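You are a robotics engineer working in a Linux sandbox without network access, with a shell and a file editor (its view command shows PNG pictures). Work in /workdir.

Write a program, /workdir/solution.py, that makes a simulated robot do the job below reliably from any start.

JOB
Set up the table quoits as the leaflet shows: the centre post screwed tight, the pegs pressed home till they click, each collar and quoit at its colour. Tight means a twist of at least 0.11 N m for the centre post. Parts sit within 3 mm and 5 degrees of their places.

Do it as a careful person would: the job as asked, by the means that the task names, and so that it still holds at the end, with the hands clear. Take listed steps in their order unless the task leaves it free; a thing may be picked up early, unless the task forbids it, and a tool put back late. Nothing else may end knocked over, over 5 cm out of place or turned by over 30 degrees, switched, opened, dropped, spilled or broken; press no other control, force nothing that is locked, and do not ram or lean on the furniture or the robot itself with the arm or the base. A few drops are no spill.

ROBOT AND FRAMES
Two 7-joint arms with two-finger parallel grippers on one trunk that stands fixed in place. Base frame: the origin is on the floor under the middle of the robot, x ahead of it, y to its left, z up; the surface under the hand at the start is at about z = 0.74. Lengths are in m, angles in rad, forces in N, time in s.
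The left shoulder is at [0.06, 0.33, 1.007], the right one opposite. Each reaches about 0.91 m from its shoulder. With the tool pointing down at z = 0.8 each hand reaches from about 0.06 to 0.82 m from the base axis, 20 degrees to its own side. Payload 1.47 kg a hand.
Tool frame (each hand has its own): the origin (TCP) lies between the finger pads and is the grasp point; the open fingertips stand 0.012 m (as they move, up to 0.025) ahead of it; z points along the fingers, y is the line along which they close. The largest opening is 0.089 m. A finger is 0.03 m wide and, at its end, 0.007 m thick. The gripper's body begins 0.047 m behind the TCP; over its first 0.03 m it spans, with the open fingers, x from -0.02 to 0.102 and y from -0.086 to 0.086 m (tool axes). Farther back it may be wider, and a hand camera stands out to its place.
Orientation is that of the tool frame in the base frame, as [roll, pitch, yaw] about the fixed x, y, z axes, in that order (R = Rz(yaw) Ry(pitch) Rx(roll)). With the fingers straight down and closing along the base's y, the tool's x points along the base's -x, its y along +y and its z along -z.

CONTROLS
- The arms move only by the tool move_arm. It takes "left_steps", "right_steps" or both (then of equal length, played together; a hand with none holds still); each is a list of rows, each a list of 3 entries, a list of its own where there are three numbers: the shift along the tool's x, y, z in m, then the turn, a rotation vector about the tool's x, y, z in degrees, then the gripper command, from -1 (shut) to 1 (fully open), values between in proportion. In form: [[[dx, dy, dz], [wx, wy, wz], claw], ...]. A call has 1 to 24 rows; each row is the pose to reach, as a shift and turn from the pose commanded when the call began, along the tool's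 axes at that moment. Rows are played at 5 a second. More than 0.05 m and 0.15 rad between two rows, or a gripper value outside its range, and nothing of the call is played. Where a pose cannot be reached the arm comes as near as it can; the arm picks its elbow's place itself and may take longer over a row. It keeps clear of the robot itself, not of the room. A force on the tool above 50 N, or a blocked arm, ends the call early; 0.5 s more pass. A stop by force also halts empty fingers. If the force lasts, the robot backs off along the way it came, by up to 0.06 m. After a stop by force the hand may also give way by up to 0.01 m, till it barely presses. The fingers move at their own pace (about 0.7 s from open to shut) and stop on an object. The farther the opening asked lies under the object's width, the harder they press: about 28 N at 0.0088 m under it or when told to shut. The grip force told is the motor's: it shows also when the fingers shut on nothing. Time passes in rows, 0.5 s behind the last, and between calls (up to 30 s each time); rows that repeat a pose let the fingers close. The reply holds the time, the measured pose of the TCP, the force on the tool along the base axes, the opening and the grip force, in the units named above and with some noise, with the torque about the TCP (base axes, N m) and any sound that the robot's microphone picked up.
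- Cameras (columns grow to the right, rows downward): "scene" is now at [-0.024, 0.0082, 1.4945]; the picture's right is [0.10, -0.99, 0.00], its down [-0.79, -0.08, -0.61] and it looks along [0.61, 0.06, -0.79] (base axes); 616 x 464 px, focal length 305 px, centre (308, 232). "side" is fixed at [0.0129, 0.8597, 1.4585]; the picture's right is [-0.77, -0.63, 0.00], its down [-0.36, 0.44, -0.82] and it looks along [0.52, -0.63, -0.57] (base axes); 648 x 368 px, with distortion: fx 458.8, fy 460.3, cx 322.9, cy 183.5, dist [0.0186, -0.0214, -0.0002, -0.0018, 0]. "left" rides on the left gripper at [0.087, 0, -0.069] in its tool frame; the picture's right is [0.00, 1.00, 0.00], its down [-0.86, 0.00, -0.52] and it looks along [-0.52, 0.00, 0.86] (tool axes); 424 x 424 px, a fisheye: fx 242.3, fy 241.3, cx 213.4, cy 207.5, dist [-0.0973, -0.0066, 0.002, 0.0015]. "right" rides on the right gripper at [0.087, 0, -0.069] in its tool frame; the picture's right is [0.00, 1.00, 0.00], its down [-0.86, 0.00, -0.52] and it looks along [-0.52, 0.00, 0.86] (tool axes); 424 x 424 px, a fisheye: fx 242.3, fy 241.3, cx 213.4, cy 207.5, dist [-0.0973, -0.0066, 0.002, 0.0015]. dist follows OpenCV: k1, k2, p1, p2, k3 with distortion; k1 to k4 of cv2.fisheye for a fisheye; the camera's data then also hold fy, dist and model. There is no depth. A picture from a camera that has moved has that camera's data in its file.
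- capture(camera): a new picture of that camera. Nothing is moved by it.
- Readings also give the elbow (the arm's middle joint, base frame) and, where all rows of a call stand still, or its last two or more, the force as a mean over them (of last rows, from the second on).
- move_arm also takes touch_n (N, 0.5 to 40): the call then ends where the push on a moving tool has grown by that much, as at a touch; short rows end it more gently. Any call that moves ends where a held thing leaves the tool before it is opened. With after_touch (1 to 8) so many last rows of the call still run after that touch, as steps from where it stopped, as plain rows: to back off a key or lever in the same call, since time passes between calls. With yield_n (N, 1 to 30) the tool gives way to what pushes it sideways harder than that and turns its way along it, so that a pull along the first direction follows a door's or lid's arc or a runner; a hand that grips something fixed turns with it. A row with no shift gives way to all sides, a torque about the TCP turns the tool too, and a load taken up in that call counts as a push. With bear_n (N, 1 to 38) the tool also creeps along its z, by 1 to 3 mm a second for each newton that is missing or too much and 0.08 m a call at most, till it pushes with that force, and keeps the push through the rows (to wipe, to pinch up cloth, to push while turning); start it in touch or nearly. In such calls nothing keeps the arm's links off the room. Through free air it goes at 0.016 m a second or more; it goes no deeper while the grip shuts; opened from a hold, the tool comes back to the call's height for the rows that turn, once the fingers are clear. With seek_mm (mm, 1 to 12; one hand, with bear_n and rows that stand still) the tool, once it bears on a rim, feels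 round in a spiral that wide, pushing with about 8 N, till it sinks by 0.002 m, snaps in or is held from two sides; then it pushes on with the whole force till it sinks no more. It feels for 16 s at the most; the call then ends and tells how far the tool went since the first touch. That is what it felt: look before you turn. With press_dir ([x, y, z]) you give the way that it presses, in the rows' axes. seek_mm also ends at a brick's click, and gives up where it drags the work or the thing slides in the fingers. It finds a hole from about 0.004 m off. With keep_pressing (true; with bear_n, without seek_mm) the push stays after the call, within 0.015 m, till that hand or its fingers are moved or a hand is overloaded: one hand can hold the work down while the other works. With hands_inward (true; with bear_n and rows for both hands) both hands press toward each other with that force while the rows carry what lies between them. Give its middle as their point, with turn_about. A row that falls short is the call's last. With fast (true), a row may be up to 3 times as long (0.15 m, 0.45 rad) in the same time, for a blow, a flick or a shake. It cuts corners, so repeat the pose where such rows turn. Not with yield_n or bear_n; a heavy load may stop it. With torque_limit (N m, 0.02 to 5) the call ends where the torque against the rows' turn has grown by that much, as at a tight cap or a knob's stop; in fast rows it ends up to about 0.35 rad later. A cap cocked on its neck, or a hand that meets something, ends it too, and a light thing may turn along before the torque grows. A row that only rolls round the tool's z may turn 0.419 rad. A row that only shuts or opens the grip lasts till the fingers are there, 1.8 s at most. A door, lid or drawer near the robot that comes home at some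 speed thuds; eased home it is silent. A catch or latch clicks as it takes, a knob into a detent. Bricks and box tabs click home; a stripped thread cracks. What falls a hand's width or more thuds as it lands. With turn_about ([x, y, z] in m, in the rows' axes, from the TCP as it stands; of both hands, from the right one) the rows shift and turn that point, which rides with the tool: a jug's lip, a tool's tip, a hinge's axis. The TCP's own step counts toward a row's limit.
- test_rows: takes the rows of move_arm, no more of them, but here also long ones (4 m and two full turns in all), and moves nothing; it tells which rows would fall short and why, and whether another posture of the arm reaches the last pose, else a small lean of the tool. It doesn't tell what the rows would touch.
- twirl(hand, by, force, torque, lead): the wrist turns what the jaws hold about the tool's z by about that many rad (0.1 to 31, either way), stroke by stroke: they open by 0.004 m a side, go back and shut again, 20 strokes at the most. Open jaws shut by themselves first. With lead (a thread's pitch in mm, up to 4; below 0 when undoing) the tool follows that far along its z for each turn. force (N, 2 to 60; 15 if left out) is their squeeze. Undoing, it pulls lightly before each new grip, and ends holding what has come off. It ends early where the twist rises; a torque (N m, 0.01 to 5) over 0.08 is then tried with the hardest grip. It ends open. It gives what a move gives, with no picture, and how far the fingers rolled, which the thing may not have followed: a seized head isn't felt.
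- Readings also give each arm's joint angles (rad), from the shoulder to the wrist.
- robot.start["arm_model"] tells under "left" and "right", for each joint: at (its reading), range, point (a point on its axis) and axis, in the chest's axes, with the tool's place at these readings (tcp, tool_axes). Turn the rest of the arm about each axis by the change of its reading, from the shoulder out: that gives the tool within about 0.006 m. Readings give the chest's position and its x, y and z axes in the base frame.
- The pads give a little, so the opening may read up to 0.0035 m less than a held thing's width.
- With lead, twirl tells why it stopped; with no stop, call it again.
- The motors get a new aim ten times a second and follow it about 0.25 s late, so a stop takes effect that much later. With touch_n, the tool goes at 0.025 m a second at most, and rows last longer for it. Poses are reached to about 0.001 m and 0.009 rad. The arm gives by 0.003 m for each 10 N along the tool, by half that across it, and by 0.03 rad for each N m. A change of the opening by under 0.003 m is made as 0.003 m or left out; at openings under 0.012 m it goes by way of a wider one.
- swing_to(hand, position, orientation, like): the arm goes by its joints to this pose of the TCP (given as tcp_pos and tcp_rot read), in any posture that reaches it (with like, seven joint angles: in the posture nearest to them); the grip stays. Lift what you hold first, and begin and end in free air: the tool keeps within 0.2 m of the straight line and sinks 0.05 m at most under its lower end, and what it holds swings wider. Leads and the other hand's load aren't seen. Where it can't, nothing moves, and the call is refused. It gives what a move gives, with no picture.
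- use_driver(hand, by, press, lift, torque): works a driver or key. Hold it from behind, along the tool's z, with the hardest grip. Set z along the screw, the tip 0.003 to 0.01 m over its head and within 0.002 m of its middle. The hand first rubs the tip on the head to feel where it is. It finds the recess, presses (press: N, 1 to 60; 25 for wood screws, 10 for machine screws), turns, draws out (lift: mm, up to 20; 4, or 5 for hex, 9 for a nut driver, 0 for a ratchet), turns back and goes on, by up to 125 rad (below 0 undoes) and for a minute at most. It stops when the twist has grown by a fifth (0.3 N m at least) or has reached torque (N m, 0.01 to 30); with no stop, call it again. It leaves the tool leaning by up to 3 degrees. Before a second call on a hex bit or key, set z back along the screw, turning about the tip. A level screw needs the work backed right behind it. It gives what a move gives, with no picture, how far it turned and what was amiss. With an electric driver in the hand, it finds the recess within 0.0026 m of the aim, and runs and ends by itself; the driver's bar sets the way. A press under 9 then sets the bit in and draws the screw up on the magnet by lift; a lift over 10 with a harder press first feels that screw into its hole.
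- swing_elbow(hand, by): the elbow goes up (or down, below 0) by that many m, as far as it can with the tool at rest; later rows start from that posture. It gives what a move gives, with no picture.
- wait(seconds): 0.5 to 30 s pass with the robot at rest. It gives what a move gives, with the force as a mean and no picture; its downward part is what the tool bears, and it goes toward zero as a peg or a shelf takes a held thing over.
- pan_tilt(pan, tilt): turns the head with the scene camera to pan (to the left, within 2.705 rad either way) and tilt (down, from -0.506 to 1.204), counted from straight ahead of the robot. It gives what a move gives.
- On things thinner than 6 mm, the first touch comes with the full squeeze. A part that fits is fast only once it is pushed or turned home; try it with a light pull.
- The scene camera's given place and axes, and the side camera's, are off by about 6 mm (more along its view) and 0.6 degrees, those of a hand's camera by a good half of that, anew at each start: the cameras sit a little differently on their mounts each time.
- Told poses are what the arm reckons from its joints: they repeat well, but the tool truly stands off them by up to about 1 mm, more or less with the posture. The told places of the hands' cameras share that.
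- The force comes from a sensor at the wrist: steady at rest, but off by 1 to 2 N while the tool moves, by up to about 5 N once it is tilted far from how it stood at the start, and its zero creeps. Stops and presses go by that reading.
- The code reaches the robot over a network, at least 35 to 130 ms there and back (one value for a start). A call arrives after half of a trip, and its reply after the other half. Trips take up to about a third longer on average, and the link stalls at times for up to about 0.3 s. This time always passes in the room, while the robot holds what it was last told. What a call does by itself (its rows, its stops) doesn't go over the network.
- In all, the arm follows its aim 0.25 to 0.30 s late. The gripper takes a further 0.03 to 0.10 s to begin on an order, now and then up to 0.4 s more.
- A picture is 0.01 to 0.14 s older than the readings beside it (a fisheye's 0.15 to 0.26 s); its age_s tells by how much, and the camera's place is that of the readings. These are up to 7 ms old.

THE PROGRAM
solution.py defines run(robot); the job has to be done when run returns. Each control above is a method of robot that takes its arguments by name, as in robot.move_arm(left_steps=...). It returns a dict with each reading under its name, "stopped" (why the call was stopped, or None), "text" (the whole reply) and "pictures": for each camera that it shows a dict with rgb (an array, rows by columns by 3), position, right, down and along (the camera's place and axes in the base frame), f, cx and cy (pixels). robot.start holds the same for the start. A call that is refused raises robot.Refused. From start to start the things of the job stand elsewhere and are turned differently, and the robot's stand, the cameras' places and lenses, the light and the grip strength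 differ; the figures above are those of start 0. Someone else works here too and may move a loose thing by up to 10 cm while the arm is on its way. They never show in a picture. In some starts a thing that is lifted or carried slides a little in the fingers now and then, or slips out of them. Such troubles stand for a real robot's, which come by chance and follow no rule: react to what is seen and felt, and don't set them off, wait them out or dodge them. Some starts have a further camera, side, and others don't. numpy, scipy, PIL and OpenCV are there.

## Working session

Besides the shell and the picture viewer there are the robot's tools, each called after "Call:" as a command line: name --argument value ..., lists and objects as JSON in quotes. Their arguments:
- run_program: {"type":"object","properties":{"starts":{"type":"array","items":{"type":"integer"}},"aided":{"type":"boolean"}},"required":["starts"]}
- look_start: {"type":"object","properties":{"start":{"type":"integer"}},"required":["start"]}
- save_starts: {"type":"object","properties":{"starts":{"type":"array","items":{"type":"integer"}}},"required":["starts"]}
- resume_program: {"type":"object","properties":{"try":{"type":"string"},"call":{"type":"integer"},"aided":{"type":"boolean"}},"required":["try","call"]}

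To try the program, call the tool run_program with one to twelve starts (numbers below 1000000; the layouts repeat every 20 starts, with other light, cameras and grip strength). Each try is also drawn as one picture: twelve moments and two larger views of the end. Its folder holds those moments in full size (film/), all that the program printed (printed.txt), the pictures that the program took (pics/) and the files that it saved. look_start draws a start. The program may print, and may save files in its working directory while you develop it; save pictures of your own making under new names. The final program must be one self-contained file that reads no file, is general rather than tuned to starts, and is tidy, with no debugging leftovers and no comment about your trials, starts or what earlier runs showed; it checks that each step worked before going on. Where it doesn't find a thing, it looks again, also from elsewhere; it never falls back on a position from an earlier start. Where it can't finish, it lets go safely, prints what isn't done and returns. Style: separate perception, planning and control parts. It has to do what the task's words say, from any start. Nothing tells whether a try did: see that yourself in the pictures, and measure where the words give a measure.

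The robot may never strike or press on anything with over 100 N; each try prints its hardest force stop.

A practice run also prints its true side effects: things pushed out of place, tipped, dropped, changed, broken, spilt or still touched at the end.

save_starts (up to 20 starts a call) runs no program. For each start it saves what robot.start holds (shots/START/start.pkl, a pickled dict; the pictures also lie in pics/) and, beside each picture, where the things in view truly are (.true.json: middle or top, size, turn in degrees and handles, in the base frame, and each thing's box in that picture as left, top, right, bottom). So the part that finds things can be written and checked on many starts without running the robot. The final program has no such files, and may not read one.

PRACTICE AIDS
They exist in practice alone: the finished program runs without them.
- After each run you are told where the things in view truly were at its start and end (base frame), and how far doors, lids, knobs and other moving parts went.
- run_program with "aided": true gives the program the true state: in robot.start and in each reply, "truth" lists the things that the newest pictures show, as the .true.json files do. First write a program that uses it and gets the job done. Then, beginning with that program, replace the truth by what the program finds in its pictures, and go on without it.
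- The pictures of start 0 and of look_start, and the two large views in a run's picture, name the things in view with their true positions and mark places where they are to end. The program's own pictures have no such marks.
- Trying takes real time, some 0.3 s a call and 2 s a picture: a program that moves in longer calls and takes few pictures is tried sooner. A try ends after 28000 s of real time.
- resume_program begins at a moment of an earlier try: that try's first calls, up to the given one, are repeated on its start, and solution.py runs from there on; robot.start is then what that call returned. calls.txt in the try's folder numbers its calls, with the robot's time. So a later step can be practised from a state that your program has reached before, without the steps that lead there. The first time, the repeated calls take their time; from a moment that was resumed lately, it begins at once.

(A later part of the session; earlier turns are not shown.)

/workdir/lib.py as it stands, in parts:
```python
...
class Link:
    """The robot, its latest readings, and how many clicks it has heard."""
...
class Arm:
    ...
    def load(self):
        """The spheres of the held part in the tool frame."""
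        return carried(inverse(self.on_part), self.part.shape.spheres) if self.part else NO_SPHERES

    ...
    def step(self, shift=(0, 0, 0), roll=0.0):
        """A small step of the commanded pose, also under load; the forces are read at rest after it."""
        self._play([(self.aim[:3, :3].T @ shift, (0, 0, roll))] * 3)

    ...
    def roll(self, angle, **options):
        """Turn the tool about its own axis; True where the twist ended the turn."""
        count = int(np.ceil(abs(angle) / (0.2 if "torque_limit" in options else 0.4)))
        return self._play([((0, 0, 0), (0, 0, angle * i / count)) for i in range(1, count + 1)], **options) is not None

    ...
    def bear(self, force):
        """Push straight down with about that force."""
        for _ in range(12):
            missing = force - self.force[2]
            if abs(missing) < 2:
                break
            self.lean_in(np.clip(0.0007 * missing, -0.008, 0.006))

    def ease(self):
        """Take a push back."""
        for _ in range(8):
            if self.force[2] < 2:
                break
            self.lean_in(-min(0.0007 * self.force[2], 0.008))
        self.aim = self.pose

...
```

```bash
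cd /workdir; cat src/55_skills.py
```

```text
# ----------------------------------------------------------------------------
# Control: looking round, fetching and carrying
# ----------------------------------------------------------------------------

# Where the cameras look, as (x, y, heading, tilt). The slanting views show the sticks clear of their rack.
DOWN, SLANT = CAMERA_TILT, CAMERA_TILT + 0.26
SURVEY = {"right": [(0.56, -0.38, 1.0, DOWN), (0.56, -0.1, -0.7, DOWN)],
          "left": [(0.6, 0.57, -0.7, DOWN), (0.52, 0.45, -0.9, SLANT), (0.62, 0.37, -1.0, DOWN),
                   (0.52, 0.3, 1.0, SLANT), (0.56, 0.13, 0.7, DOWN)]}
WIDER_SURVEY = {"right": [(0.48, -0.52, 0.7, DOWN), (0.7, -0.45, 0.7, DOWN), (0.68, -0.2, -0.7, DOWN),
                          (0.5, -0.25, -0.9, SLANT), (0.5, 0.0, -0.6, SLANT)],
                "left": [(0.48, 0.7, -0.6, DOWN), (0.72, 0.66, -0.4, DOWN), (0.76, 0.45, -0.5, DOWN),
                         (0.66, 0.22, 0.7, DOWN), (0.45, 0.35, 1.1, DOWN)]}
# How a camera looks at the lower bar, as (height, heading from the shoulder's line, tilt).
CALIBRATION = [(0.96, 1.6, 0.0), (0.96, 0.8, DOWN), (0.95, 0.0, 0.0), (0.96, -1.6, 0.0), (0.99, -2.4, 0.0)]
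PARKED_JOINTS = (-0.59, -0.4, 0.0, 2.3, 0.0, 1.23, -0.59)


class Handler:
    """Both arms at the table, and what they know of it."""

    def __init__(self, robot):
        self.link = Link(robot)
        self.arms = {hand: Arm(self.link, hand) for hand in HANDS}
        self.scene = Scene()

    def _go(self, arm, pose):
        arm.follow(route(arm.hand, arm.coordinates, pose, arm.opening, self.scene.spheres(arm.part), arm.load))

    def park(self, arm):
        pose = hand_pose((0.36, 1.6 * SHOULDER[arm.hand][1], 1.0), 0.0)
        if distance(arm.pose, pose) > 0.02:
            self._go(arm, pose)
            arm.unwind(PARKED_JOINTS)

    def travel(self, arm, pose):
        """Take a hand over everything to a pose, with the other one out of the way."""
        for other in self.arms.values():
            if other is not arm:
                self.park(other)
        if arm.wound_up:
            self.park(arm)
        self._go(arm, pose)

    def rise(self, arm, height):
        arm.move(within_reach(arm.hand, shifted(arm.pose, height * UP)))

    def holder(self, part):
        return next((arm for arm in self.arms.values() if arm.part is part), None)

    def look_at(self, arm, point, height, heading, tilt):
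        """A view of a point; None where the hand cannot go."""
        pose = viewpoint(self.scene, arm.hand, np.asarray(point), height, heading, tilt)
        if pose is None:
            return None
        if arm.part is None:
            arm.asked = FULL_OPENING
        self.travel(arm, pose)
        return arm.look()

    def overview(self, spots):
        views = [self.look_at(self.arms[hand], (x, y, TABLE), 1.04, heading, tilt)
                 for hand in spots for x, y, heading, tilt in spots[hand]]
        return [view for view in views if view]

    def calibrate(self, arm):
        """Learn how a hand's camera sits from views of the lower bar all round."""
        for _ in range(3):
            middle = self.scene.cross.pose[:3, 3]
            views = [self.look_at(arm, middle, height, bearing(arm.hand, middle) + heading, tilt)
                     for height, heading, tilt in CALIBRATION]
            views = [view for view in views if view]
            if len(views) >= 3:
                mount, pose, match = calibrate(views, self.scene.cross.shape, self.scene.cross.pose)
                if match > 0.6:
                    arm.camera.mount = mount
                    self.scene.move_cross(pose)
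                    return
            self.look_for_cross(arm)
        raise Setback("the %s camera's views of the lower bar do not agree" % arm.hand)

    def get_bearings(self):
        """Find the leaflet, the trays and the lower bar, calibrate the cameras, and find the parts."""
        for arm in self.arms.values():
            self.park(arm)
        views = self.overview(SURVEY)
        if not self.scene.find_cross(Plan(views)):
            views += self.overview(WIDER_SURVEY)
            if not self.scene.find_cross(Plan(views)):
                raise Setback("the lower bar is not in sight")
        self.scene.read_surroundings(Plan(views))
        for arm in self.arms.values():
            self.calibrate(arm)
        plan = Plan(views)
        self.scene.read_surroundings(plan)
        self.scene.find_parts(plan)

    def survey(self, part):
        """Find the cross and the parts anew; look from more places if the one that is wanted is missing."""
        scene, views = self.scene, []
        if not scene.post.seated:
            scene.book(scene.upper, False)
        for spots in (SURVEY, WIDER_SURVEY):
            views += self.overview(spots)
            plan = Plan(views)
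            found = scene.find_cross(plan)
            if found:
                scene.read_surroundings(plan)
                scene.review(views, slack=0.0015)
                scene.find_parts(plan)
                if part.pose is not None:
                    return
        if not found:
            raise Setback("the cross is not in sight")

    def look_for_cross(self, arm):
        """Find the cross anew with one hand; False if it is not in sight."""
        views = []
        for x, y, heading in ((0.62, 0.05, 0.0), (0.55, -0.05, -0.6), (0.55, 0.15, 0.6)):
            views += self.overview({arm.hand: [(x, y, bearing(arm.hand, np.array([x, y, 0])) + heading, 0.3)]})
            if views and self.scene.find_cross(Plan(views)):
                return True
        return False

    def inspect(self):
        """Look at the cross from all round; True if every part is at its seat."""
        middle, views = self.scene.cross.pose[:3, 3], []
        for hand, arm in self.arms.items():
            views += [self.look_at(arm, middle, 1.0, bearing(hand, middle) + heading, 0.15) for heading in (-1.3, 1.3)]
        views = [view for view in views if view]
        if len(views) < 2 or not self.scene.track_cross(views):
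            raise Setback("the cross is not where it was")
        self.scene.review(views)
        return not self.scene.loose()

    def _track(self, arm, part):
        if not self.scene.track(part, arm.look()):
            raise Setback("the %s is not where it was" % part.name)

    def fetch(self, part, choose):
        """Pick a part up by the grasp that choose(hands) gives, and lift it.

        Gives the arm, or None where a closer look at the part calls for another plan.
        """
        def hover(height):
            return within_reach(arm.hand, shifted(part.pose @ grasp.on_part, height * UP))

        grasp = choose(HANDS)
        arm = self.arms[grasp.hand]
        arm.asked = FULL_OPENING
        high = OVERHEAD - lowest_point(part.pose @ grasp.on_part, grasp.opening, NO_SPHERES)
        self.travel(arm, hover(max(high, 0.07)))
        self._track(arm, part)
        grasp = choose([arm.hand])
        if grasp is None:
            return None
        arm.set_opening(grasp.opening)
        self.travel(arm, hover(0.03))
        self._track(arm, part)
        goal = part.pose @ grasp.on_part
        if not np.allclose(goal[:3, :3], arm.pose[:3, :3], atol=0.3):
            return None
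        arm.move(hover(0.022))
        part.missed.append(goal)
        if arm.feel(goal, 4):
            if arm.pose[2, 3] > goal[2, 3] + 0.003:
                raise Setback("the fingers touched something above the %s" % part.name)
            arm.step(0.001 * UP)
        arm.grip(part)
        arm.move(shifted(arm.pose, 0.02 * UP))
        part.missed.pop()
        self.check_grip(arm, arm.look())
        return arm

    def check_grip(self, arm, view):
        arm.on_part = inverse(fit_held(arm.part.shape, arm.held_pose, view)) @ arm.pose

    def hover(self, arm, heights):
        """Bring the held part down to each height above its seat, looking at it and at the cross every time.

        Gives the hand's pose for letting go.
        """
        part, scene = arm.part, self.scene
        way = placing(scene, part, arm.hand, arm.on_part, scene.target(part))
        if way is None:
            raise Setback("the %s hand cannot bring the %s to its place" % (arm.hand, part.name))

        def goal(height):
            return shifted(scene.target(part) @ frame(turn=way.spin * UP) @ arm.on_part, height * UP)

        for height in heights:
            if height == heights[0]:
                self.travel(arm, within_reach(arm.hand, goal(height)))
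            else:
                arm.move(goal(height + way.drop))
            view = arm.look()
            self.check_grip(arm, view)
            if not scene.track_cross([view]):
                raise Setback("the cross is not where it was")
            arm.trim(goal(height + way.drop * (height != heights[0])))
        return goal(way.drop)

    def let_go(self, arm):
        """Open the fingers and take them up clear of everything."""
        arm.release(arm.opening + 0.012)
        self.withdraw(arm)

    def withdraw(self, arm):
        height = OVERHEAD - lowest_point(arm.pose, arm.opening, arm.load)
        if height > 0:
            self.rise(arm, height)

    def put_down(self, arm, place):
        """Lay the held part on the table at a pose."""
        part = arm.part
        way = placing(self.scene, part, arm.hand, arm.on_part, place)
        if way is None:
            raise Setback("the %s hand cannot put the %s down" % (arm.hand, part.name))
        goal = place @ frame(turn=way.spin * UP) @ arm.on_part
        self.travel(arm, shifted(goal, 0.03 * UP))
        arm.feel(shifted(goal, -0.008 * UP), 4)
        self.let_go(arm)
        part.pose = place

    def put_aside(self, arm):
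        """Lay the held part on any free piece of the table."""
        for place in resting_places(self.scene, arm.part):
            if placing(self.scene, arm.part, arm.hand, arm.on_part, place):
                return self.put_down(arm, place)
        raise Setback("there is no room to put the %s down" % arm.part.name)
```

```bash
cd /workdir; cat src/60_job.py; cat /tmp/p.py
```

```text
# ----------------------------------------------------------------------------
# The job
# ----------------------------------------------------------------------------

ATTEMPTS = 7
STROKE = 4.6                       # how far the wrist turns the post at a time


class Job(Handler):
    def height_over_seat(self, arm):
        return arm.held_pose[2, 3] - self.scene.target(arm.part)[2, 3]

    def overhead(self, part):
        """How high over its seat a part clears everything."""
        return OVERHEAD - underside(part.shape, self.scene.target(part))

    def relay(self, part):
        """Put a part down where a hand can take it on to its seat, or else clear away what lies beside it."""
        scene, lying_at = self.scene, part.pose
        for rough in (False, True):
            for place in resting_places(scene, part) if can_be_taken(scene, part, rough) else []:
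                def choose(hands):
                    return transfer(scene, part, place, hands, rough)

                part.pose = place
                onward = transfer(scene, part, scene.target(part))
                part.pose = lying_at
                if onward and choose(HANDS):
                    arm = self.fetch(part, choose)
                    return arm and self.put_down(arm, place)
        other = in_the_way(scene, part)
        if other is None or any(can_be_taken(scene, part, rough) for rough in (False, True)):
            raise Setback("no hand can take the %s" % part.name)
        self.relay(other)

    def take(self, part):
        """The arm that holds a part so that it can bring it to its seat."""
        def choose(hands):
            return transfer(self.scene, part, self.scene.target(part), hands)

        for arm in self.arms.values():
            ready = arm.part is part and placing(self.scene, part, arm.hand, arm.on_part, self.scene.target(part))
            if arm.part is not None and (arm.bad_grip or not ready):
                self.put_aside(arm)
        if part.pose is None:
            raise Setback("the %s is not in sight" % part.name)
        for _ in range(6):
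            if part.held:
                return self.holder(part)
            if choose(HANDS):
                self.fetch(part, choose)
            else:
                self.relay(part)
        raise Setback("the %s does not come to hand" % part.name)

    def lower(self, arm, goal, entered):
        """Lower the held part until it is at most so high above its seat; feel round where it meets a rim."""
        arm.feel(shifted(goal, -0.001 * UP), 4)
        for radius_mm in (4, 8):
            if self.height_over_seat(arm) > entered:
                arm.seek(radius_mm, 8)
        if self.height_over_seat(arm) > entered:
            arm.bad_grip = not isinstance(arm.part.shape, Stick)
            raise Setback("the %s did not go in" % arm.part.name)

    def leave(self, arm):
        """Let go of a part at its seat, and look whether it has stayed there."""
        part = arm.part
        part.placings += 1
        arm.ease()
        arm.release(arm.opening + 0.012)
        self.scene.book(part, True)
        self.withdraw(arm)
        view = arm.look()
        if not self.scene.track_cross([view]):
            raise Setback("the cross is not where it was")
        self.scene.check_seat(part, [view])
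        if part.pose is None:
            raise Setback("the %s does not seem to be at its place" % part.name)

    def lay_upper_bar(self, part):
        arm = self.take(part)
        self.lower(arm, self.hover(arm, (0.08, 0.031)), 0.003)
        self.leave(arm)

    def stand_post(self, part):
        arm = self.take(part)
        self.lower(arm, self.hover(arm, (0.07, 0.022)), 0.008)
        self.leave(arm)

    def run_down(self, arm):
        """Turn the post with the fingers, bearing down on it so that the cross stays put; True once it gets stiff."""
        arm.set_opening(0.0)
        if abs(arm.opening - POST.width) > 0.005:
            self.scene.book(self.scene.post, False)
            raise Setback("the fingers did not meet the centre post")
        arm.bear(10)
        stiff = arm.roll(STROKE, torque_limit=0.08)
        arm.ease()
        arm.set_opening(0.034)
        return stiff

    def tighten(self, arm, start, push):
        """Turn the post under the palm, which bears more twist than the fingers; gives the twist that it stands."""
        if not arm.feel(shifted(start, -0.04 * UP), 3):
            raise Setback("the palm did not meet the centre post")
        arm.bear(push)
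        arm.roll(STROKE - 0.5, torque_limit=1.7 * TIGHT)
        arm.bear(push)
        twists = [0.0, 0.0]
        while len(twists) < 9 and min(twists[-2:]) < 2 * TIGHT:
            arm.step(roll=0.05)
            twists.append(arm.reading("torque")[2])
        arm.ease()
        return np.median(twists[-3:])

    def screw_post(self, post):
        arm = min(self.arms.values(), key=lambda arm: strain(arm.hand, post.pose @ hand_on(POST, 0.0, 0.0)))
        heading = bearing(arm.hand, post.pose[:3, 3]) + STROKE / 2
        on_post = hand_on(POST, heading, 0.0)
        arm.asked = 0.04
        self.travel(arm, shifted(on_post, post.pose[:3, 3] + 0.05 * UP))
        if not self.scene.track_cross([arm.look()]):
            raise Setback("the cross is not where it was")
        start = shifted(on_post, post.pose[:3, 3])

        def return_stroke():
            if arm.pose[2, 3] < start[2, 3] - 0.01:
                self.rise(arm, 0.008)
            arm.roll(arm.coordinates[3] - heading)
            arm.move(start)

        arm.move(shifted(start, 0.03 * UP))
        if arm.feel(start, 4):
            raise Setback("the fingers touched something above the centre post")
        for _ in range(5):
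            stiff = self.run_down(arm)
            return_stroke()
            if stiff:
                break
        for push in (28, 28, 32, 36, 36, 36, 36, 36):
            post.fast = self.tighten(arm, start, push) > 1.6 * TIGHT
            if post.fast:
                return self.withdraw(arm)
            return_stroke()
        raise Setback("the centre post does not get tight")

    def press(self, arm, deepest):
        """Push straight down until there is a click; True if there was one."""
        clicks = self.link.clicks
        for _ in range(24):
            if self.link.clicks > clicks or arm.force[2] > 42 or arm.pose[2, 3] < deepest:
                break
            arm.lean_in(0.003)
        arm.ease()
        return self.link.clicks > clicks

    def insert_peg(self, peg):
        arm = self.take(peg)
        goal = self.hover(arm, (self.overhead(peg), TENON + 0.008))
        self.lower(arm, goal, TENON - 0.0015)
        peg.fast = self.press(arm, goal[2, 3] - 0.004)
        self.leave(arm)

    def press_home(self, peg):
        """Press on the top of a peg with the shut fingertips."""
        hand, goal = fingertip_pose(self.scene, peg, apply(peg.pose, (0, 0, PEG.height / 2)))
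        arm = self.arms[hand]
        arm.asked = 0.0
        self.travel(arm, shifted(goal, 0.025 * UP))
        if not arm.feel(shifted(goal, -0.003 * UP), 3):
            self.scene.book(peg, False)
            raise Setback("the fingertips did not meet the %s" % peg.name)
        peg.fast = self.press(arm, goal[2, 3] - 0.004) or arm.pose[2, 3] < goal[2, 3] + 0.002
        self.withdraw(arm)
        if not peg.fast:
            raise Setback("the %s does not go home" % peg.name)

    def thread_ring(self, ring):
        arm = self.take(ring)
        goal = self.hover(arm, (self.overhead(ring),))
        if isinstance(ring.shape, Quoit):
            arm.move(shifted(goal, 0.02 * UP))
            arm.trim(shifted(goal, 0.02 * UP))
        self.lower(arm, goal, 0.04)
        self.leave(arm)

    def to_do(self):
        """What is left of the leaflet's steps, in their order, as (words, action, part)."""
        scene = self.scene
        steps = [(scene.upper.seated, "lay the %s", self.lay_upper_bar, scene.upper),
                 (scene.post.seated, "stand the %s on the cross", self.stand_post, scene.post),
                 (scene.post.fast, "screw the %s tight", self.screw_post, scene.post)]
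        for peg in scene.pegs:
            steps += [(peg.seated, "put in the %s", self.insert_peg, peg),
                      (peg.fast, "press home the %s", self.press_home, peg)]
        steps += [(ring.seated, "put on the %s", self.thread_ring, ring) for ring in scene.collars + scene.quoits]
        return [(words % part.name, action, part) for done, words, action, part in steps if not done]

    def recover(self, part):
        """After a setback: take the hands up and see how things stand."""
        if part in self.scene.loose() and part.pose is not None:
            self.scene.mirages.append(part.pose)
        for arm in self.arms.values():
            arm.ease()
            if arm.part is None and arm.asked == 0:
                arm.set_opening(arm.opening + 0.012)
            self.withdraw(arm)
            self.park(arm)
        if not (part.held and self.look_for_cross(self.holder(part))):
            self.survey(part)

    def next_step(self):
        return (self.to_do() or [("inspect the set", None, self.scene.cross)])[0]

    def work(self):
        """Do the steps; after a setback, look round and take up the first one that is not done."""
        attempts, troubled = collections.Counter(), False
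        while True:
            words, action, part = self.next_step()
            attempts[words] += 1
            if attempts[words] > ATTEMPTS:
                raise Setback("%d attempts to %s have failed" % (ATTEMPTS, words))
            try:
                if troubled:
                    self.recover(part)
                    troubled = False
                    words, action, part = self.next_step()
                if action:
                    action(part)
                elif self.inspect():
                    return
            except Setback as setback:
                print("Setback while trying to %s: %s." % (words, setback))
                troubled = True

    def finish(self):
        """Lay down whatever is still held, and take the hands away."""
        for arm in sorted(self.arms.values(), key=lambda arm: arm.part is None):
            for _ in range(3):
                try:
                    arm.ease()
                    self.withdraw(arm)
                    if arm.part is not None:
                        self.put_aside(arm)
                    self.park(arm)
                    break
                except Setback as setback:
                    print("Setback while taking the %s hand away: %s." % (arm.hand, setback))


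def run(robot):
    job = Job(robot)
    try:
        job.get_bearings()
        job.work()
    except Exception as reason:
        print("Stopped: %s." % reason)
    job.finish()
    left = [words for words, _, _ in job.to_do()]
    print("Not done: %s." % "; ".join(left) if left else "The table quoits are set up.")
import sys,pickle,numpy as np
def show(run,a=0,b=9999):
    st,log=pickle.load(open('/workdir/runs/%s/log.pkl'%run.replace('_','_start'),'rb')); last=None; on=False
    for i,(n,k,r) in enumerate(log,1):
        if isinstance(r,str) or 'truth' not in r or not a<=i<=b: continue
        T=r['truth']['things'] if isinstance(r['truth'],dict) else r['truth']
        p=[t for t in T if t['name']=='centre post']; u=[t for t in T if 'upper' in t['name']]
        if not p or not u: continue
        rel=(p[0]['yaw']-u[0]['yaw']+180)%360-180; h='left' if 'left_steps' in k else 'right'
        if p[0]['centre'][2]>.8 and p[0]['centre'][2]<.808 and (last is None or abs(rel-last)>=2 or len(sys.argv)>2):
            print(i,n,{x:y for x,y in k.items() if not x.endswith('steps')},'rel',rel,'z',p[0]['centre'][2],'F',r.get(h+'_force'),'Tz',r.get(h+'_torque',[0,0,0])[2],'w',r.get(h+'_gripper_width'),(r['stopped'] or '')[:50] if 'stopped' in r else ''); last=rel
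show(sys.argv[1],*map(int,sys.argv[2:]))
```

```bash
cd /workdir; cat src/50_control.py; python3 /tmp/p.py 027_71 130 158 | cut -c1-200
```

```text
# ----------------------------------------------------------------------------
# Control: one arm with its hand and camera
# ----------------------------------------------------------------------------

class Link:
    """The robot, its latest readings, and how many clicks it has heard."""

    def __init__(self, robot):
        self.robot = robot
        self.readings = robot.start
        self.clicks = 0

    def call(self, control, **arguments):
        try:
            reply = getattr(self.robot, control)(**arguments)
        except self.robot.Refused as refusal:
            raise Setback("%s was refused: %s" % (control, refusal))
        if "left_tcp_pos" in reply:
            self.readings = reply
        for line in reply["text"].splitlines():
            self.clicks += line.startswith("heard") and ("snap" in line or "click" in line)
        return reply


class Arm:
    def __init__(self, link, hand):
        self.link, self.hand = link, hand
        self.camera = Camera()
        self.aim = self.pose           # the commanded pose, which the robot does not tell
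        self.asked = self.opening
        self.part = None
        self.on_part = None            # the hand's pose in the frame of the held part
        self.bad_grip = False          # whether that part should be put down and taken anew

    def reading(self, name):
        return np.array(self.link.readings["%s_%s" % (self.hand, name)])

    @property
    def pose(self):
        pose = frame(self.reading("tcp_pos"))
        pose[:3, :3] = Rotation.from_euler("xyz", self.reading("tcp_rot")).as_matrix()
        return pose

    @property
    def opening(self):
        return float(self.reading("gripper_width"))

    @property
    def force(self):
        return self.reading("force")

    @property
    def coordinates(self):
        wrist = self.reading("joint angles")[6] * (1 if self.hand == "left" else -1)
        return coordinates(self.aim, bearing(self.hand, self.aim[:3, 3]) + wrist)

    @property
    def wound_up(self):
        """Whether the shoulder has turned round behind the upper arm, where its range soon ends."""
        return abs(self.reading("joint angles")[2]) > np.pi / 2

    @property
    def held_pose(self):
        return self.pose @ inverse(self.on_part)

    @property
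    def load(self):
        """The spheres of the held part in the tool frame."""
        return carried(inverse(self.on_part), self.part.shape.spheres) if self.part else NO_SPHERES

    def _play(self, rows, **options):
        """Play rows of (shift, turn) in the tool's axes; gives why the call stopped, or None."""
        claw = float(np.clip(2 * self.asked / FULL_OPENING - 1, -1, 1))
        steps = [[[float(v) for v in shift], [float(v) for v in np.degrees(turn)], claw] for shift, turn in rows]
        stopped = self.link.call("move_arm", **{self.hand + "_steps": steps}, **options)["stopped"]
        self.aim = self.pose if stopped else self.aim @ frame(*rows[-1])
        if self.part is not None:
            self.part.pose = self.held_pose
            if self.opening < span(self.part.shape, self.on_part) - 0.008:
                lost, _ = self.part, self.forget_part()
                lost.pose = None
                raise Setback("the %s left the fingers" % lost.name)
        return stopped

    def _rows(self, poses):
        steps = [inverse(self.aim) @ pose for pose in poses]
        return [(step[:3, 3], Rotation.from_matrix(step[:3, :3]).as_rotvec()) for step in steps]

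    def forget_part(self):
        if self.part is not None:
            self.part.held, self.part.views = False, []
        self.part, self.on_part, self.bad_grip = None, None, False

    def _sweep(self, waypoints):
        stride = 0.025 if self.part else 0.04
        poses, here = [], self.coordinates
        for there in waypoints:
            rows = max(np.linalg.norm((there - here)[:3]) / stride, np.linalg.norm((there - here)[3:]) / 0.125)
            if rows > 0.02 or there is waypoints[-1]:
                # The first and the last row of a stretch are half as long as the others.
                count = max(int(np.ceil(rows)), 1)
                shares = np.minimum((np.arange(count + 1) + 0.5) / count, 1)
                poses += [from_coordinates(here + share * (there - here)) for share in shares]
                here = there
        poses += poses[-1:] * 2
        for first in range(0, len(poses), 24):
            stopped = self._play(self._rows(poses[first:first + 24]))
            if stopped:
                raise Setback("the %s arm was stopped: %s" % (self.hand, stopped))

    def follow(self, waypoints):
        """Go through free air by waypoints given as coordinates, and come to rest."""
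        for remaining in (waypoints, waypoints[-1:]):
            self._sweep(remaining)
            off = inverse(self.aim) @ self.pose
            shift, turn = off[:3, 3], Rotation.from_matrix(off[:3, :3]).as_rotvec()
            if np.linalg.norm(shift) < 0.003 and np.linalg.norm(turn) < 0.03:
                self.aim = self.aim @ frame(0.25 * shift, 0.25 * turn)
                return
            self.aim = self.pose
        if np.linalg.norm(shift) > 0.015 or np.linalg.norm(turn) > 0.1:
            raise Setback("the %s arm fell short by %.3f m" % (self.hand, np.linalg.norm(shift)))

    def move(self, pose):
        self.follow([coordinates(pose, self.coordinates[3])])

    def trim(self, pose):
        """Come as near to a pose close by as the joints' steps allow."""
        for _ in range(3):
            error = pose[:3, 3] - self.pose[:3, 3]
            turn = Rotation.from_matrix(pose[:3, :3] @ self.pose[:3, :3].T).magnitude()
            if np.linalg.norm(error[:2]) < 0.0005 and abs(error[2]) < 0.002 and turn < 0.012:
                return
            self.move(pose)

    def feel(self, pose, force):
        """Go slowly to a pose; True where something was touched on the way."""
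        here, there = self.coordinates, coordinates(pose, self.coordinates[3])
        rows = max(np.linalg.norm((there - here)[:3]) / 0.004, abs(there - here)[3:].max() / 0.05)
        count = int(np.clip(rows, 1, 21)) + 1
        poses = [from_coordinates(values) for values in np.linspace(here, there, count + 1)[1:]]
        return self._play(self._rows(poses + poses[-1:] * 2), touch_n=force) is not None

    def step(self, shift=(0, 0, 0), roll=0.0):
        """A small step of the commanded pose, also under load; the forces are read at rest after it."""
        self._play([(self.aim[:3, :3].T @ shift, (0, 0, roll))] * 3)

    def _downward(self):
        return [float(v) for v in self.aim[:3, :3].T @ -UP]

    def seek(self, radius_mm, force):
        """Bear down and feel round for a hole."""
        self._play([((0, 0, 0), (0, 0, 0))] * 5, bear_n=force, seek_mm=radius_mm, press_dir=self._downward())
        self.aim = self.pose

    def roll(self, angle, **options):
        """Turn the tool about its own axis; True where the twist ended the turn."""
        count = int(np.ceil(abs(angle) / (0.2 if "torque_limit" in options else 0.4)))
        return self._play([((0, 0, 0), (0, 0, angle * i / count)) for i in range(1, count + 1)], **options) is not None

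    def unwind(self, joints):
        """Bring the arm back near these joint angles, with the hand ending where it is."""
        if abs(self.reading("joint angles") - joints).max() > 0.45:
            with contextlib.suppress(Setback):
                self.link.call("swing_to", hand=self.hand, like=list(joints), position=self.reading("tcp_pos").tolist(),
                               orientation=self.reading("tcp_rot").tolist())
            self.aim = self.pose

    def set_opening(self, opening):
        self.asked = min(opening, FULL_OPENING)
        self._play([((0, 0, 0), (0, 0, 0))])

    def lean_in(self, depth):
        """Aim deeper under load. The arm then gives outward, which a step toward the shoulder makes up for."""
        inward = unit((SHOULDER[self.hand] - self.pose[:3, 3]) * (1, 1, 0))
        self.step(depth * (0.3 * inward - UP) + np.clip(0.0003 * self.force * (1, 1, 0), -0.002, 0.002))

    def bear(self, force):
        """Push straight down with about that force."""
        for _ in range(12):
            missing = force - self.force[2]
            if abs(missing) < 2:
                break
            self.lean_in(np.clip(0.0007 * missing, -0.008, 0.006))

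    def ease(self):
        """Take a push back."""
        for _ in range(8):
            if self.force[2] < 2:
                break
            self.lean_in(-min(0.0007 * self.force[2], 0.008))
        self.aim = self.pose

    def grip(self, part):
        """Shut the fingers on a part. They centre it, and square it up unless they have caught it by its corners."""
        self.set_opening(0.0)
        held = inverse(self.pose) @ part.pose
        width = span(part.shape, inverse(held))
        if not -0.005 < self.opening - width < 0.003 + overhang(part.shape, inverse(held)):
            raise Setback("the fingers shut to %.4f m on the %s" % (self.opening, part.name))
        if width == part.shape.width and self.opening < width + 0.0015:
            axis = unit(held[:3, 2] * (1, 0, 1))
            across = np.array([0.0, np.sign(held[1, 1]) if isinstance(part.shape, Bar) else 1.0, 0.0])
            held[:3, :3] = np.column_stack([np.cross(across, axis), across, axis])
        held[1, 3] = 0.0
        self.part, self.on_part, part.held = part, inverse(held), True
        part.pose = self.held_pose

    def release(self, opening):
        self.forget_part()
        self.set_opening(opening)

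    def look(self):
        picture = self.link.call("capture", camera=self.hand)["pictures"][self.hand]
        return View(picture, self.camera, self.pose, self.opening)
130 move_arm {} rel -41.0 z 0.803 F [0.4, 0.8, 9.1] Tz 0.02 w 0.0175 
131 move_arm {'torque_limit': 0.08} rel 56.0 z 0.802 F [1.3, 0.7, 8.8] Tz 0.02 w 0.0175 
132 move_arm {} rel 55.0 z 0.802 F [0.3, 0.6, 2.8] Tz 0.0 w 0.0175 
133 move_arm {} rel 55.0 z 0.803 F [0.2, 0.1, -0.1] Tz 0.0 w 0.0175 
134 move_arm {} rel 55.0 z 0.802 F [0.2, 0.0, 0.4] Tz 0.0 w 0.0335 
135 move_arm {} rel 55.0 z 0.802 F [0.4, -0.3, 0.3] Tz 0.01 w 0.0335 
136 move_arm {} rel 55.0 z 0.802 F [0.2, 0.0, 0.2] Tz 0.01 w 0.0335 
137 move_arm {'touch_n': 3} rel 55.0 z 0.802 F [-0.3, 0.0, 1.1] Tz 0.0 w 0.0335 stopped in row 11 (left hand): the force on the to
138 move_arm {} rel 55.0 z 0.802 F [0.6, -0.1, 7.2] Tz -0.01 w 0.0335 
139 move_arm {} rel 55.0 z 0.802 F [0.3, 0.3, 14.6] Tz 0.0 w 0.0335 
140 move_arm {} rel 55.0 z 0.802 F [-0.4, 0.7, 21.4] Tz -0.01 w 0.0335 
141 move_arm {} rel 55.0 z 0.802 F [-2.1, 0.8, 26.7] Tz 0.01 w 0.0335 
142 move_arm {'torque_limit': 0.187} rel -77.0 z 0.802 F [-0.6, 0.9, 2.0] Tz 0.02 w 0.0335 stopped in row 13 (left hand): the torque grew by 
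143 move_arm {} rel -77.0 z 0.802 F [0.0, 0.2, 9.5] Tz 0.0 w 0.0335 
144 move_arm {} rel -77.0 z 0.802 F [1.3, -0.1, 15.3] Tz 0.01 w 0.0335 
145 move_arm {} rel -77.0 z 0.802 F [0.5, 1.2, 23.1] Tz 0.0 w 0.0335 
146 move_arm {} rel -77.0 z 0.802 F [0.6, 1.1, 27.8] Tz 0.01 w 0.0335 
147 move_arm {} rel -79.0 z 0.802 F [-1.2, 1.9, 28.0] Tz 0.14 w 0.0335 
148 move_arm {} rel -81.0 z 0.802 F [-0.7, 1.3, 28.6] Tz 0.18 w 0.0335 
149 move_arm {} rel -83.0 z 0.802 F [-0.8, 1.3, 28.6] Tz 0.19 w 0.0335 
150 move_arm {} rel -86.0 z 0.802 F [-0.5, 0.9, 28.0] Tz 0.24 w 0.0335 
151 move_arm {} rel -87.0 z 0.802 F [-0.8, 1.1, 28.7] Tz 0.23 w 0.0335 
152 move_arm {} rel -87.0 z 0.802 F [1.1, -0.9, 18.3] Tz 0.09 w 0.0335 
153 move_arm {} rel -87.0 z 0.802 F [0.4, -0.8, 8.7] Tz 0.07 w 0.0335 
154 move_arm {} rel -87.0 z 0.802 F [-0.5, -0.1, 1.4] Tz 0.02 w 0.0335 
155 move_arm {} rel -87.0 z 0.802 F [-0.1, -0.2, -0.2] Tz 0.0 w 0.0335 
156 move_arm {} rel -87.0 z 0.802 F [0.4, 0.5, 0.3] Tz 0.01 w 0.0888 
157 capture {'camera': 'left'} rel -87.0 z 0.802 F None Tz 0 w None 
158 move_arm {} rel -87.0 z 0.802 F [0.1, 0.3, 0.4] Tz 0.01 w 0.026 
```

```bash
cd /workdir; ls runs | tr '\n' ' '; for r in $(ls runs | grep -E "^02[0-7]" | sed 's/_start/_/'); do echo -n "$r: "; python3 /tmp/p.py $r 2>/dev/null | tail -1 | sed 's/.*rel/rel/' | cut -c1-40; done
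```

```text
002_start1 003_start0 004_start0 005_start0 006_start0 007_start0 008_start0 009_start0 010_start0 011_start0 012_start0 013_start21 013_start22 013_start23 013_start24 013_start25 013_start26 013_start27 013_start28 013_start29 013_start30 014_start23 015_start23 016_start23 017_start23 018_start23 019_start0 019_start31 020_start32 020_start33 020_start34 020_start35 021_start36 021_start37 021_start38 021_start39 021_start42 021_start43 022_start44 022_start45 022_start46 022_start47 023_start48 023_start49 023_start50 023_start51 023_start52 024_start53 024_start54 024_start55 024_start56 024_start57 024_start58 025_start59 025_start60 025_start61 025_start62 025_start63 025_start75 026_start59 026_start61 026_start64 026_start65 026_start66 026_start67 026_start68 026_start69 027_start70 027_start71 027_start72 027_start73 027_start74 027_start76 027_start77 027_start78 027_start79 027_start80 020_32: rel -135.0 z 0.802 F [-0.8, 1.0, 28.6] T
020_33: rel -123.0 z 0.802 F [-0.4, 0.4, 28.6] T
020_34: rel -145.0 z 0.802 F [-0.2, -0.9, 27.3] 
020_35: rel -138.0 z 0.802 F [-1.1, 0.8, 26.8] T
021_36: rel -125.0 z 0.802 F [-2.5, 1.3, 28.5] T
021_37: rel -129.0 z 0.802 F [0.9, -1.5, 2.4] Tz
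021_38: rel -128.0 z 0.802 F [-2.5, -1.6, 28.6] 
021_39: rel -128.0 z 0.802 F [-1.1, 0.8, 27.8] T
021_42: rel -140.0 z 0.802 F [-2.3, 0.2, 28.8] T
021_43: rel -127.0 z 0.802 F [-0.6, -0.2, 27.3] 
022_44: 022_45: rel 44.0 z 0.802 F [1.9, -0.2, 27.1] Tz 
022_46: rel 48.0 z 0.802 F [-0.1, -0.1, 0.2] Tz 
022_47: rel -109.0 z 0.802 F [1.5, 0.8, 27.6] Tz
023_48: 023_49: 023_50: 023_51: 023_52: 024_53: rel -137.0 z 0.802 F [-1.1, -0.6, 27.0] 
024_54: 024_55: rel -128.0 z 0.802 F [-2.5, -1.8, 28.0] 
024_56: rel -126.0 z 0.802 F [-0.3, 0.2, 0.2] Tz
024_57: rel -112.0 z 0.802 F [-3.0, 0.8, 28.3] T
024_58: rel -128.0 z 0.802 F [0.1, 0.2, 27.4] Tz
025_59: rel -127.0 z 0.802 F [-1.4, 1.0, 26.6] T
025_60: rel -127.0 z 0.802 F [0.4, -0.1, 27.8] T
025_61: 025_62: rel -137.0 z 0.802 F [-0.9, 1.5, 27.1] T
025_63: rel -121.0 z 0.802 F [0.0, 1.1, 26.8] Tz
025_75: rel -138.0 z 0.802 F [-1.0, 1.1, 27.0] T
026_59: rel -127.0 z 0.802 F [-1.0, 1.1, 26.8] T
026_61: rel -127.0 z 0.802 F [-1.1, -1.0, 27.0] 
026_64: rel -134.0 z 0.802 F [-0.1, 0.8, 28.1] T
026_65: rel -127.0 z 0.802 F [-0.6, 1.0, 27.8] T
026_66: rel -128.0 z 0.802 F [-0.1, 1.0, 27.4] T
026_67: rel -129.0 z 0.802 F [-1.9, 2.1, 29.4] T
026_68: rel -133.0 z 0.802 F [-0.7, 1.0, 28.4] T
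026_69: rel -126.0 z 0.802 F [-1.9, 1.1, 28.3] T
027_70: rel -121.0 z 0.802 F [-0.9, 1.1, 27.9] T
027_71: rel -86.0 z 0.802 F [-0.5, 0.9, 28.0] Tz
027_72: rel -128.0 z 0.802 F [-0.8, 0.8, 2.1] Tz
027_73: rel -133.0 z 0.802 F [-2.4, -1.2, 28.9] 
027_74: rel -129.0 z 0.802 F [-0.7, -0.1, 0.8] T
027_76: rel -125.0 z 0.802 F [-1.8, 1.2, 2.7] Tz
027_77: rel -129.0 z 0.802 F [0.5, 1.3, 27.6] Tz
027_78: rel -128.0 z 0.802 F [-2.3, 1.2, 28.3] T
027_79: rel -128.0 z 0.802 F [0.4, 0.0, 27.3] Tz
027_80: rel -128.0 z 0.802 F [-1.3, 0.0, 28.0] T
```

```bash
cd /workdir; for r in 027_70 027_71 027_72 027_73 022_47 024_57 019_31; do echo "== $r"; python3 /tmp/p.py $r | sed 's/move_arm//' | cut -c1-110 | tail -14; done
```

```text
== 027_70
98  {'touch_n': 4} rel -103.0 z 0.806 F [0.3, 0.2, 0.6] Tz 0.01 w 0.0179 stopped in row 7 (left hand): the for
109  {'torque_limit': 0.08} rel -6.0 z 0.805 F [0.5, -1.4, 8.3] Tz 0.03 w 0.0179 
118  {'torque_limit': 0.08} rel 91.0 z 0.804 F [0.7, -0.3, 9.4] Tz 0.03 w 0.0175 
127  {'torque_limit': 0.08} rel -172.0 z 0.804 F [-1.1, 0.0, 8.2] Tz 0.03 w 0.0179 
136  {'torque_limit': 0.08} rel -76.0 z 0.803 F [-0.4, 0.9, 9.7] Tz 0.03 w 0.0179 
145  {'torque_limit': 0.08} rel 21.0 z 0.802 F [-0.5, 0.6, 8.4] Tz 0.03 w 0.0175 
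157  {'torque_limit': 0.187} rel -108.0 z 0.802 F [-1.0, 0.8, 2.0] Tz 0.0 w 0.0335 stopped in row 12 (left han
163  {} rel -110.0 z 0.802 F [0.5, -1.0, 27.4] Tz 0.12 w 0.0335 
164  {} rel -112.0 z 0.802 F [-1.0, 0.5, 27.9] Tz 0.15 w 0.0335 
165  {} rel -115.0 z 0.802 F [0.0, -0.1, 27.4] Tz 0.21 w 0.0335 
166  {} rel -117.0 z 0.802 F [0.0, 0.7, 27.6] Tz 0.16 w 0.0335 
167  {} rel -119.0 z 0.802 F [-2.1, 0.7, 28.3] Tz 0.23 w 0.0335 
168  {} rel -121.0 z 0.802 F [-0.9, 1.1, 27.9] Tz 0.21 w 0.0335 
== 027_71
84  {'touch_n': 4} rel -68.0 z 0.806 F [0.7, -0.2, 1.0] Tz 0.01 w 0.0179 stopped in row 7 (left hand): the for
95  {'torque_limit': 0.08} rel 29.0 z 0.805 F [-2.0, -1.0, 10.0] Tz 0.01 w 0.0179 
104  {'torque_limit': 0.08} rel 126.0 z 0.804 F [0.3, -0.4, 9.0] Tz 0.0 w 0.0175 
113  {'torque_limit': 0.08} rel -138.0 z 0.804 F [2.9, 1.4, 8.6] Tz 0.01 w 0.0179 
122  {'torque_limit': 0.08} rel -41.0 z 0.803 F [3.2, 1.8, 7.8] Tz 0.02 w 0.0179 
131  {'torque_limit': 0.08} rel 56.0 z 0.802 F [1.3, 0.7, 8.8] Tz 0.02 w 0.0175 
142  {'torque_limit': 0.187} rel -77.0 z 0.802 F [-0.6, 0.9, 2.0] Tz 0.02 w 0.0335 stopped in row 13 (left han
147  {} rel -79.0 z 0.802 F [-1.2, 1.9, 28.0] Tz 0.14 w 0.0335 
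148  {} rel -81.0 z 0.802 F [-0.7, 1.3, 28.6] Tz 0.18 w 0.0335 
149  {} rel -83.0 z 0.802 F [-0.8, 1.3, 28.6] Tz 0.19 w 0.0335 
150  {} rel -86.0 z 0.802 F [-0.5, 0.9, 28.0] Tz 0.24 w 0.0335 
== 027_72
85  {'bear_n': 8, 'seek_mm': 4, 'press_dir': [-0.003999989333341865, -0.003592617120177415, 0.9999855464893282
96  {'torque_limit': 0.08} rel -12.0 z 0.805 F [0.2, 0.8, 7.8] Tz 0.01 w 0.0177 
104  {'torque_limit': 0.08} rel 85.0 z 0.804 F [-0.1, 1.9, 10.9] Tz 0.01 w 0.018 
111  {'torque_limit': 0.08} rel -178.0 z 0.804 F [3.2, 0.6, 6.9] Tz 0.0 w 0.018 
119  {'torque_limit': 0.08} rel -81.0 z 0.803 F [2.0, 0.1, 6.9] Tz 0.0 w 0.018 
128  {'torque_limit': 0.08} rel 14.0 z 0.802 F [-1.0, -0.1, 9.6] Tz -0.01 w 0.018 
138  {'torque_limit': 0.187} rel -115.0 z 0.802 F [-1.3, 1.4, 3.3] Tz -0.02 w 0.0335 stopped in row 12 (left h
142  {} rel -117.0 z 0.802 F [-0.3, 0.9, 26.4] Tz 0.12 w 0.0335 
143  {} rel -119.0 z 0.802 F [1.2, 0.6, 25.9] Tz 0.13 w 0.0335 
144  {} rel -122.0 z 0.802 F [0.6, 1.2, 26.2] Tz 0.14 w 0.0335 
145  {} rel -124.0 z 0.802 F [-0.5, 1.6, 26.5] Tz 0.19 w 0.0335 
146  {} rel -126.0 z 0.802 F [0.4, 1.5, 26.0] Tz 0.17 w 0.0335 
160  {'torque_limit': 0.187} rel -128.0 z 0.802 F [-0.8, 0.8, 2.1] Tz 0.01 w 0.0335 stopped in row 2 (left han
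== 027_73
86  {'touch_n': 4} rel -114.0 z 0.806 F [0.0, -0.2, 0.1] Tz 0.0 w 0.0179 stopped in row 7 (left hand): the for
99  {'torque_limit': 0.08} rel -17.0 z 0.805 F [-1.5, -0.4, 6.6] Tz 0.02 w 0.0179 
107  {'torque_limit': 0.08} rel 80.0 z 0.804 F [-1.0, -1.7, 8.9] Tz 0.0 w 0.0179 
115  {'torque_limit': 0.08} rel 177.0 z 0.804 F [1.5, 2.4, 7.7] Tz 0.02 w 0.0179 
124  {'torque_limit': 0.08} rel -86.0 z 0.803 F [0.0, 2.0, 6.7] Tz 0.02 w 0.0179 
133  {'torque_limit': 0.08} rel 10.0 z 0.802 F [-0.7, 0.2, 8.2] Tz 0.03 w 0.0179 
145  {'torque_limit': 0.187} rel -120.0 z 0.802 F [-2.0, -1.6, 2.9] Tz 0.02 w 0.0336 stopped in row 12 (right 
150  {} rel -122.0 z 0.802 F [-2.3, -1.5, 28.9] Tz 0.18 w 0.0336 
151  {} rel -124.0 z 0.802 F [-1.9, -0.4, 28.6] Tz 0.15 w 0.0336 
152  {} rel -127.0 z 0.802 F [-2.0, -1.3, 28.9] Tz 0.21 w 0.0336 
153  {} rel -129.0 z 0.802 F [-1.9, -1.4, 28.8] Tz 0.23 w 0.0336 
154  {} rel -131.0 z 0.802 F [-2.4, -1.6, 28.8] Tz 0.21 w 0.0336 
155  {} rel -133.0 z 0.802 F [-2.4, -1.2, 28.9] Tz 0.23 w 0.0336 
== 022_47
154  {'touch_n': 4} rel -91.0 z 0.806 F [0.3, -0.2, 0.3] Tz 0.03 w 0.0178 stopped in row 7 (left hand): the fo
165  {'torque_limit': 0.08} rel 6.0 z 0.805 F [-1.2, 0.7, 6.8] Tz 0.01 w 0.0181 
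173  {'torque_limit': 0.08} rel 103.0 z 0.804 F [0.9, 0.4, 6.6] Tz 0.02 w 0.0181 
181  {'torque_limit': 0.08} rel -159.0 z 0.804 F [-0.4, 0.5, 6.5] Tz 0.03 w 0.0181 
189  {'torque_limit': 0.08} rel -63.0 z 0.803 F [-0.7, 1.3, 8.1] Tz 0.02 w 0.0181 
196  {'torque_limit': 0.08} rel 34.0 z 0.802 F [1.3, 1.7, 6.9] Tz 0.02 w 0.0181 
206  {'torque_limit': 0.187} rel -95.0 z 0.802 F [-1.4, 1.2, 3.0] Tz 0.02 w 0.0337 stopped in row 12 (left han
211  {} rel -97.0 z 0.802 F [1.5, 0.5, 27.0] Tz 0.11 w 0.0337 
212  {} rel -100.0 z 0.802 F [-0.3, 1.7, 27.8] Tz 0.15 w 0.0337 
213  {} rel -102.0 z 0.802 F [0.3, 0.8, 27.3] Tz 0.18 w 0.0337 
214  {} rel -105.0 z 0.802 F [0.7, 1.0, 27.3] Tz 0.19 w 0.0337 
215  {} rel -107.0 z 0.802 F [1.6, 1.2, 27.8] Tz 0.19 w 0.0337 
217  {} rel -109.0 z 0.802 F [1.5, 0.8, 27.6] Tz 0.21 w 0.0337 
== 024_57
133  {'touch_n': 4} rel -94.0 z 0.806 F [0.9, -0.3, 0.4] Tz -0.07 w 0.0175 stopped in row 7 (left hand): the f
144  {'torque_limit': 0.08} rel 3.0 z 0.805 F [1.0, -0.8, 9.1] Tz 0.03 w 0.0181 
153  {'torque_limit': 0.08} rel 100.0 z 0.804 F [1.9, 0.4, 8.8] Tz 0.01 w 0.0181 
162  {'torque_limit': 0.08} rel -163.0 z 0.804 F [2.3, 1.7, 8.7] Tz 0.03 w 0.0181 
170  {'torque_limit': 0.08} rel -68.0 z 0.803 F [1.2, -0.2, 9.0] Tz 0.02 w 0.0181 
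179  {'torque_limit': 0.08} rel 29.0 z 0.802 F [2.0, 1.7, 9.1] Tz 0.04 w 0.0181 
190  {'torque_limit': 0.187} rel -100.0 z 0.802 F [-1.3, 0.9, 2.2] Tz 0.04 w 0.0335 stopped in row 12 (left ha
195  {} rel -102.0 z 0.802 F [-1.0, -0.2, 27.8] Tz 0.17 w 0.0335 
196  {} rel -105.0 z 0.802 F [-0.5, 0.3, 27.9] Tz 0.15 w 0.0335 
197  {} rel -107.0 z 0.802 F [-0.9, -0.4, 28.0] Tz 0.17 w 0.0335 
198  {} rel -109.0 z 0.802 F [0.1, -0.4, 27.3] Tz 0.2 w 0.0335 
199  {} rel -112.0 z 0.802 F [-3.0, 0.8, 28.3] Tz 0.21 w 0.0335 
== 019_31
82  {'touch_n': 4} rel -109.0 z 0.806 F [0.3, -0.4, 0.8] Tz 0.01 w 0.018 stopped in row 6 (left hand): the for
93  {'torque_limit': 0.08} rel -11.0 z 0.805 F [1.9, -0.2, 6.6] Tz 0.01 w 0.018 
101  {'torque_limit': 0.08} rel 85.0 z 0.804 F [-2.1, 0.5, 8.6] Tz 0.03 w 0.018 
108  {'torque_limit': 0.08} rel -178.0 z 0.804 F [-2.1, 0.2, 8.2] Tz 0.01 w 0.0177 
115  {'torque_limit': 0.08} rel -82.0 z 0.803 F [-1.3, 1.4, 8.2] Tz 0.01 w 0.018 
122  {'torque_limit': 0.08} rel 15.0 z 0.802 F [-0.1, 0.4, 6.7] Tz 0.02 w 0.018 
131  {'torque_limit': 0.187} rel -114.0 z 0.802 F [0.2, 0.3, 1.7] Tz 0.03 w 0.0336 stopped in row 12 (left han
135  {} rel -116.0 z 0.802 F [-1.8, 0.9, 22.6] Tz 0.11 w 0.0336 
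136  {} rel -119.0 z 0.802 F [-2.0, 1.1, 22.3] Tz 0.13 w 0.0336 
137  {} rel -121.0 z 0.802 F [-2.0, 1.2, 22.4] Tz 0.17 w 0.0336 
138  {} rel -123.0 z 0.802 F [-2.7, 1.9, 23.1] Tz 0.18 w 0.0336 
```

```bash
cd /workdir; ls runs/027_start71; tail -30 runs/027_start71/printed.txt | cut -c1-250; python3 - <<'E'
import pickle
st,log=pickle.load(open('/workdir/runs/027_start71/log.pkl','rb'))
for i in (142,):
    n,k,r=log[i-1]
    print(r['text'][:1500])
r=[x[2] for x in log if not isinstance(x[2],str) and 'truth' in x[2]][-1]
T=r['truth']['things'] if isinstance(r['truth'],dict) else r['truth']
print(type(r['truth']), r['truth'].keys() if isinstance(r['truth'],dict) else '')
for t in T:
    if 'post' in t['name'] or 'bar' in t['name']: print(t)
E
```

```text
calls.txt
film
film.png
log.pkl
pics
printed.txt
solution.py
trace.txt
Setback while trying to put on the red collar: the red collar is not where it was.
Setback while trying to put on the blue quoit: the blue quoit left the fingers.
The table quoits are set up.
calls 536 t 1010.0 cpu 53
t: 295.8
left_tcp_pos: [0.6568, 0.1053, 0.7967]
left_tcp_rot: [-3.14, -0.026, -0.277]
left_force: [-0.6, 0.9, 2.0]
left_torque: [-0.07, 0.06, 0.02]
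left_gripper_width: 0.0335
left_gripper_force: 0.0
left_joint angles: [-0.134, 0.876, 0.689, 1.456, -0.621, 1.007, 0.424]
left_elbow: [0.3129, 0.3309, 1.1631]
right_tcp_pos: [0.3582, -0.5266, 1.0005]
right_tcp_rot: [3.134, -0.002, 0.0]
right_force: [0.0, 0.1, -0.3]
right_torque: [0.0, 0.0, -0.01]
right_gripper_width: 0.0888
right_gripper_force: 0.1
right_joint angles: [-0.559, -0.407, -0.019, 2.342, -0.012, 1.201, -0.571]
right_elbow: [0.0021, -0.295, 1.2971]
left joints allow a turn about the tool's z of: [3.665, -3.316]
chest position: [0.0001, -0.0, 1.0072]
chest axes: [[1.0, 0.0, 0.0001], [0.0, 1.0, 0.0], [-0.0001, 0.0, 1.0]]
head pan, tilt: [0.099, 0.887]
stopped in row 13 (left hand): the torque grew by the amount asked; the commanded pose is now the measured one
<class 'list'> 
{'name': 'lower cross bar', 'centre': [0.654, 0.112, 0.757], 'size': [0.256, 0.036, 0.034], 'yaw': -92.0, 'tilt': 0, 'foot_top_z': [0.74, 0.774]}
{'name': 'upper cross bar', 'centre': [0.654, 0.112, 0.75], 'size': [0.256, 0.036, 0.02], 'yaw': -2.0, 'tilt': 0, 'foot_top_z': [0.74, 0.76]}
{'name': 'centre post', 'centre': [0.654, 0.112, 0.802], 'size': [0.018, 0.018, 0.084], 'yaw': -89.0, 'tilt': 0, 'foot_top_z': [0.76, 0.844]}
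```

```bash
cd /workdir; grep -l -i "crack" runs/*/calls.txt runs/*/trace.txt runs/*/printed.txt 2>/dev/null | head; cat > /tmp/probe_tight.py <<'E'


def run(robot):
    link = Link(robot); arm = Arm(link, "left")
    arm.asked = 0.034
    def say(tag):
        r = link.readings; T = r.get("truth") or []
        p = [t for t in T if t['name'] == 'centre post']; u = [t for t in T if 'upper' in t['name']]
        rel = (p[0]['yaw'] - u[0]['yaw'] + 180) % 360 - 180 if p and u else None
        heard = [l for l in r['text'].splitlines() if l.startswith('heard')]
        print(tag, 'rel', rel, 'bar', u and u[0]['yaw'], 'hand %.1f' % np.degrees(r['left_tcp_rot'][2]), 'Fz', r['left_force'][2], 'Tz', r['left_torque'][2], heard or '')
    say('start')
    for i in range(7):
        arm.step(roll=0.05); say('run27')
    arm.roll(1.55); say('rolled')
    for i in range(20):
        arm.step(roll=0.05); say('on')
        if i == 12:
            arm.bear(36)
    for i in range(26):
        arm.step(roll=-0.05); say('undo')
    arm.ease()
E
cat lib.py /tmp/probe_tight.py > solution.py
```

```text
(no output)
```

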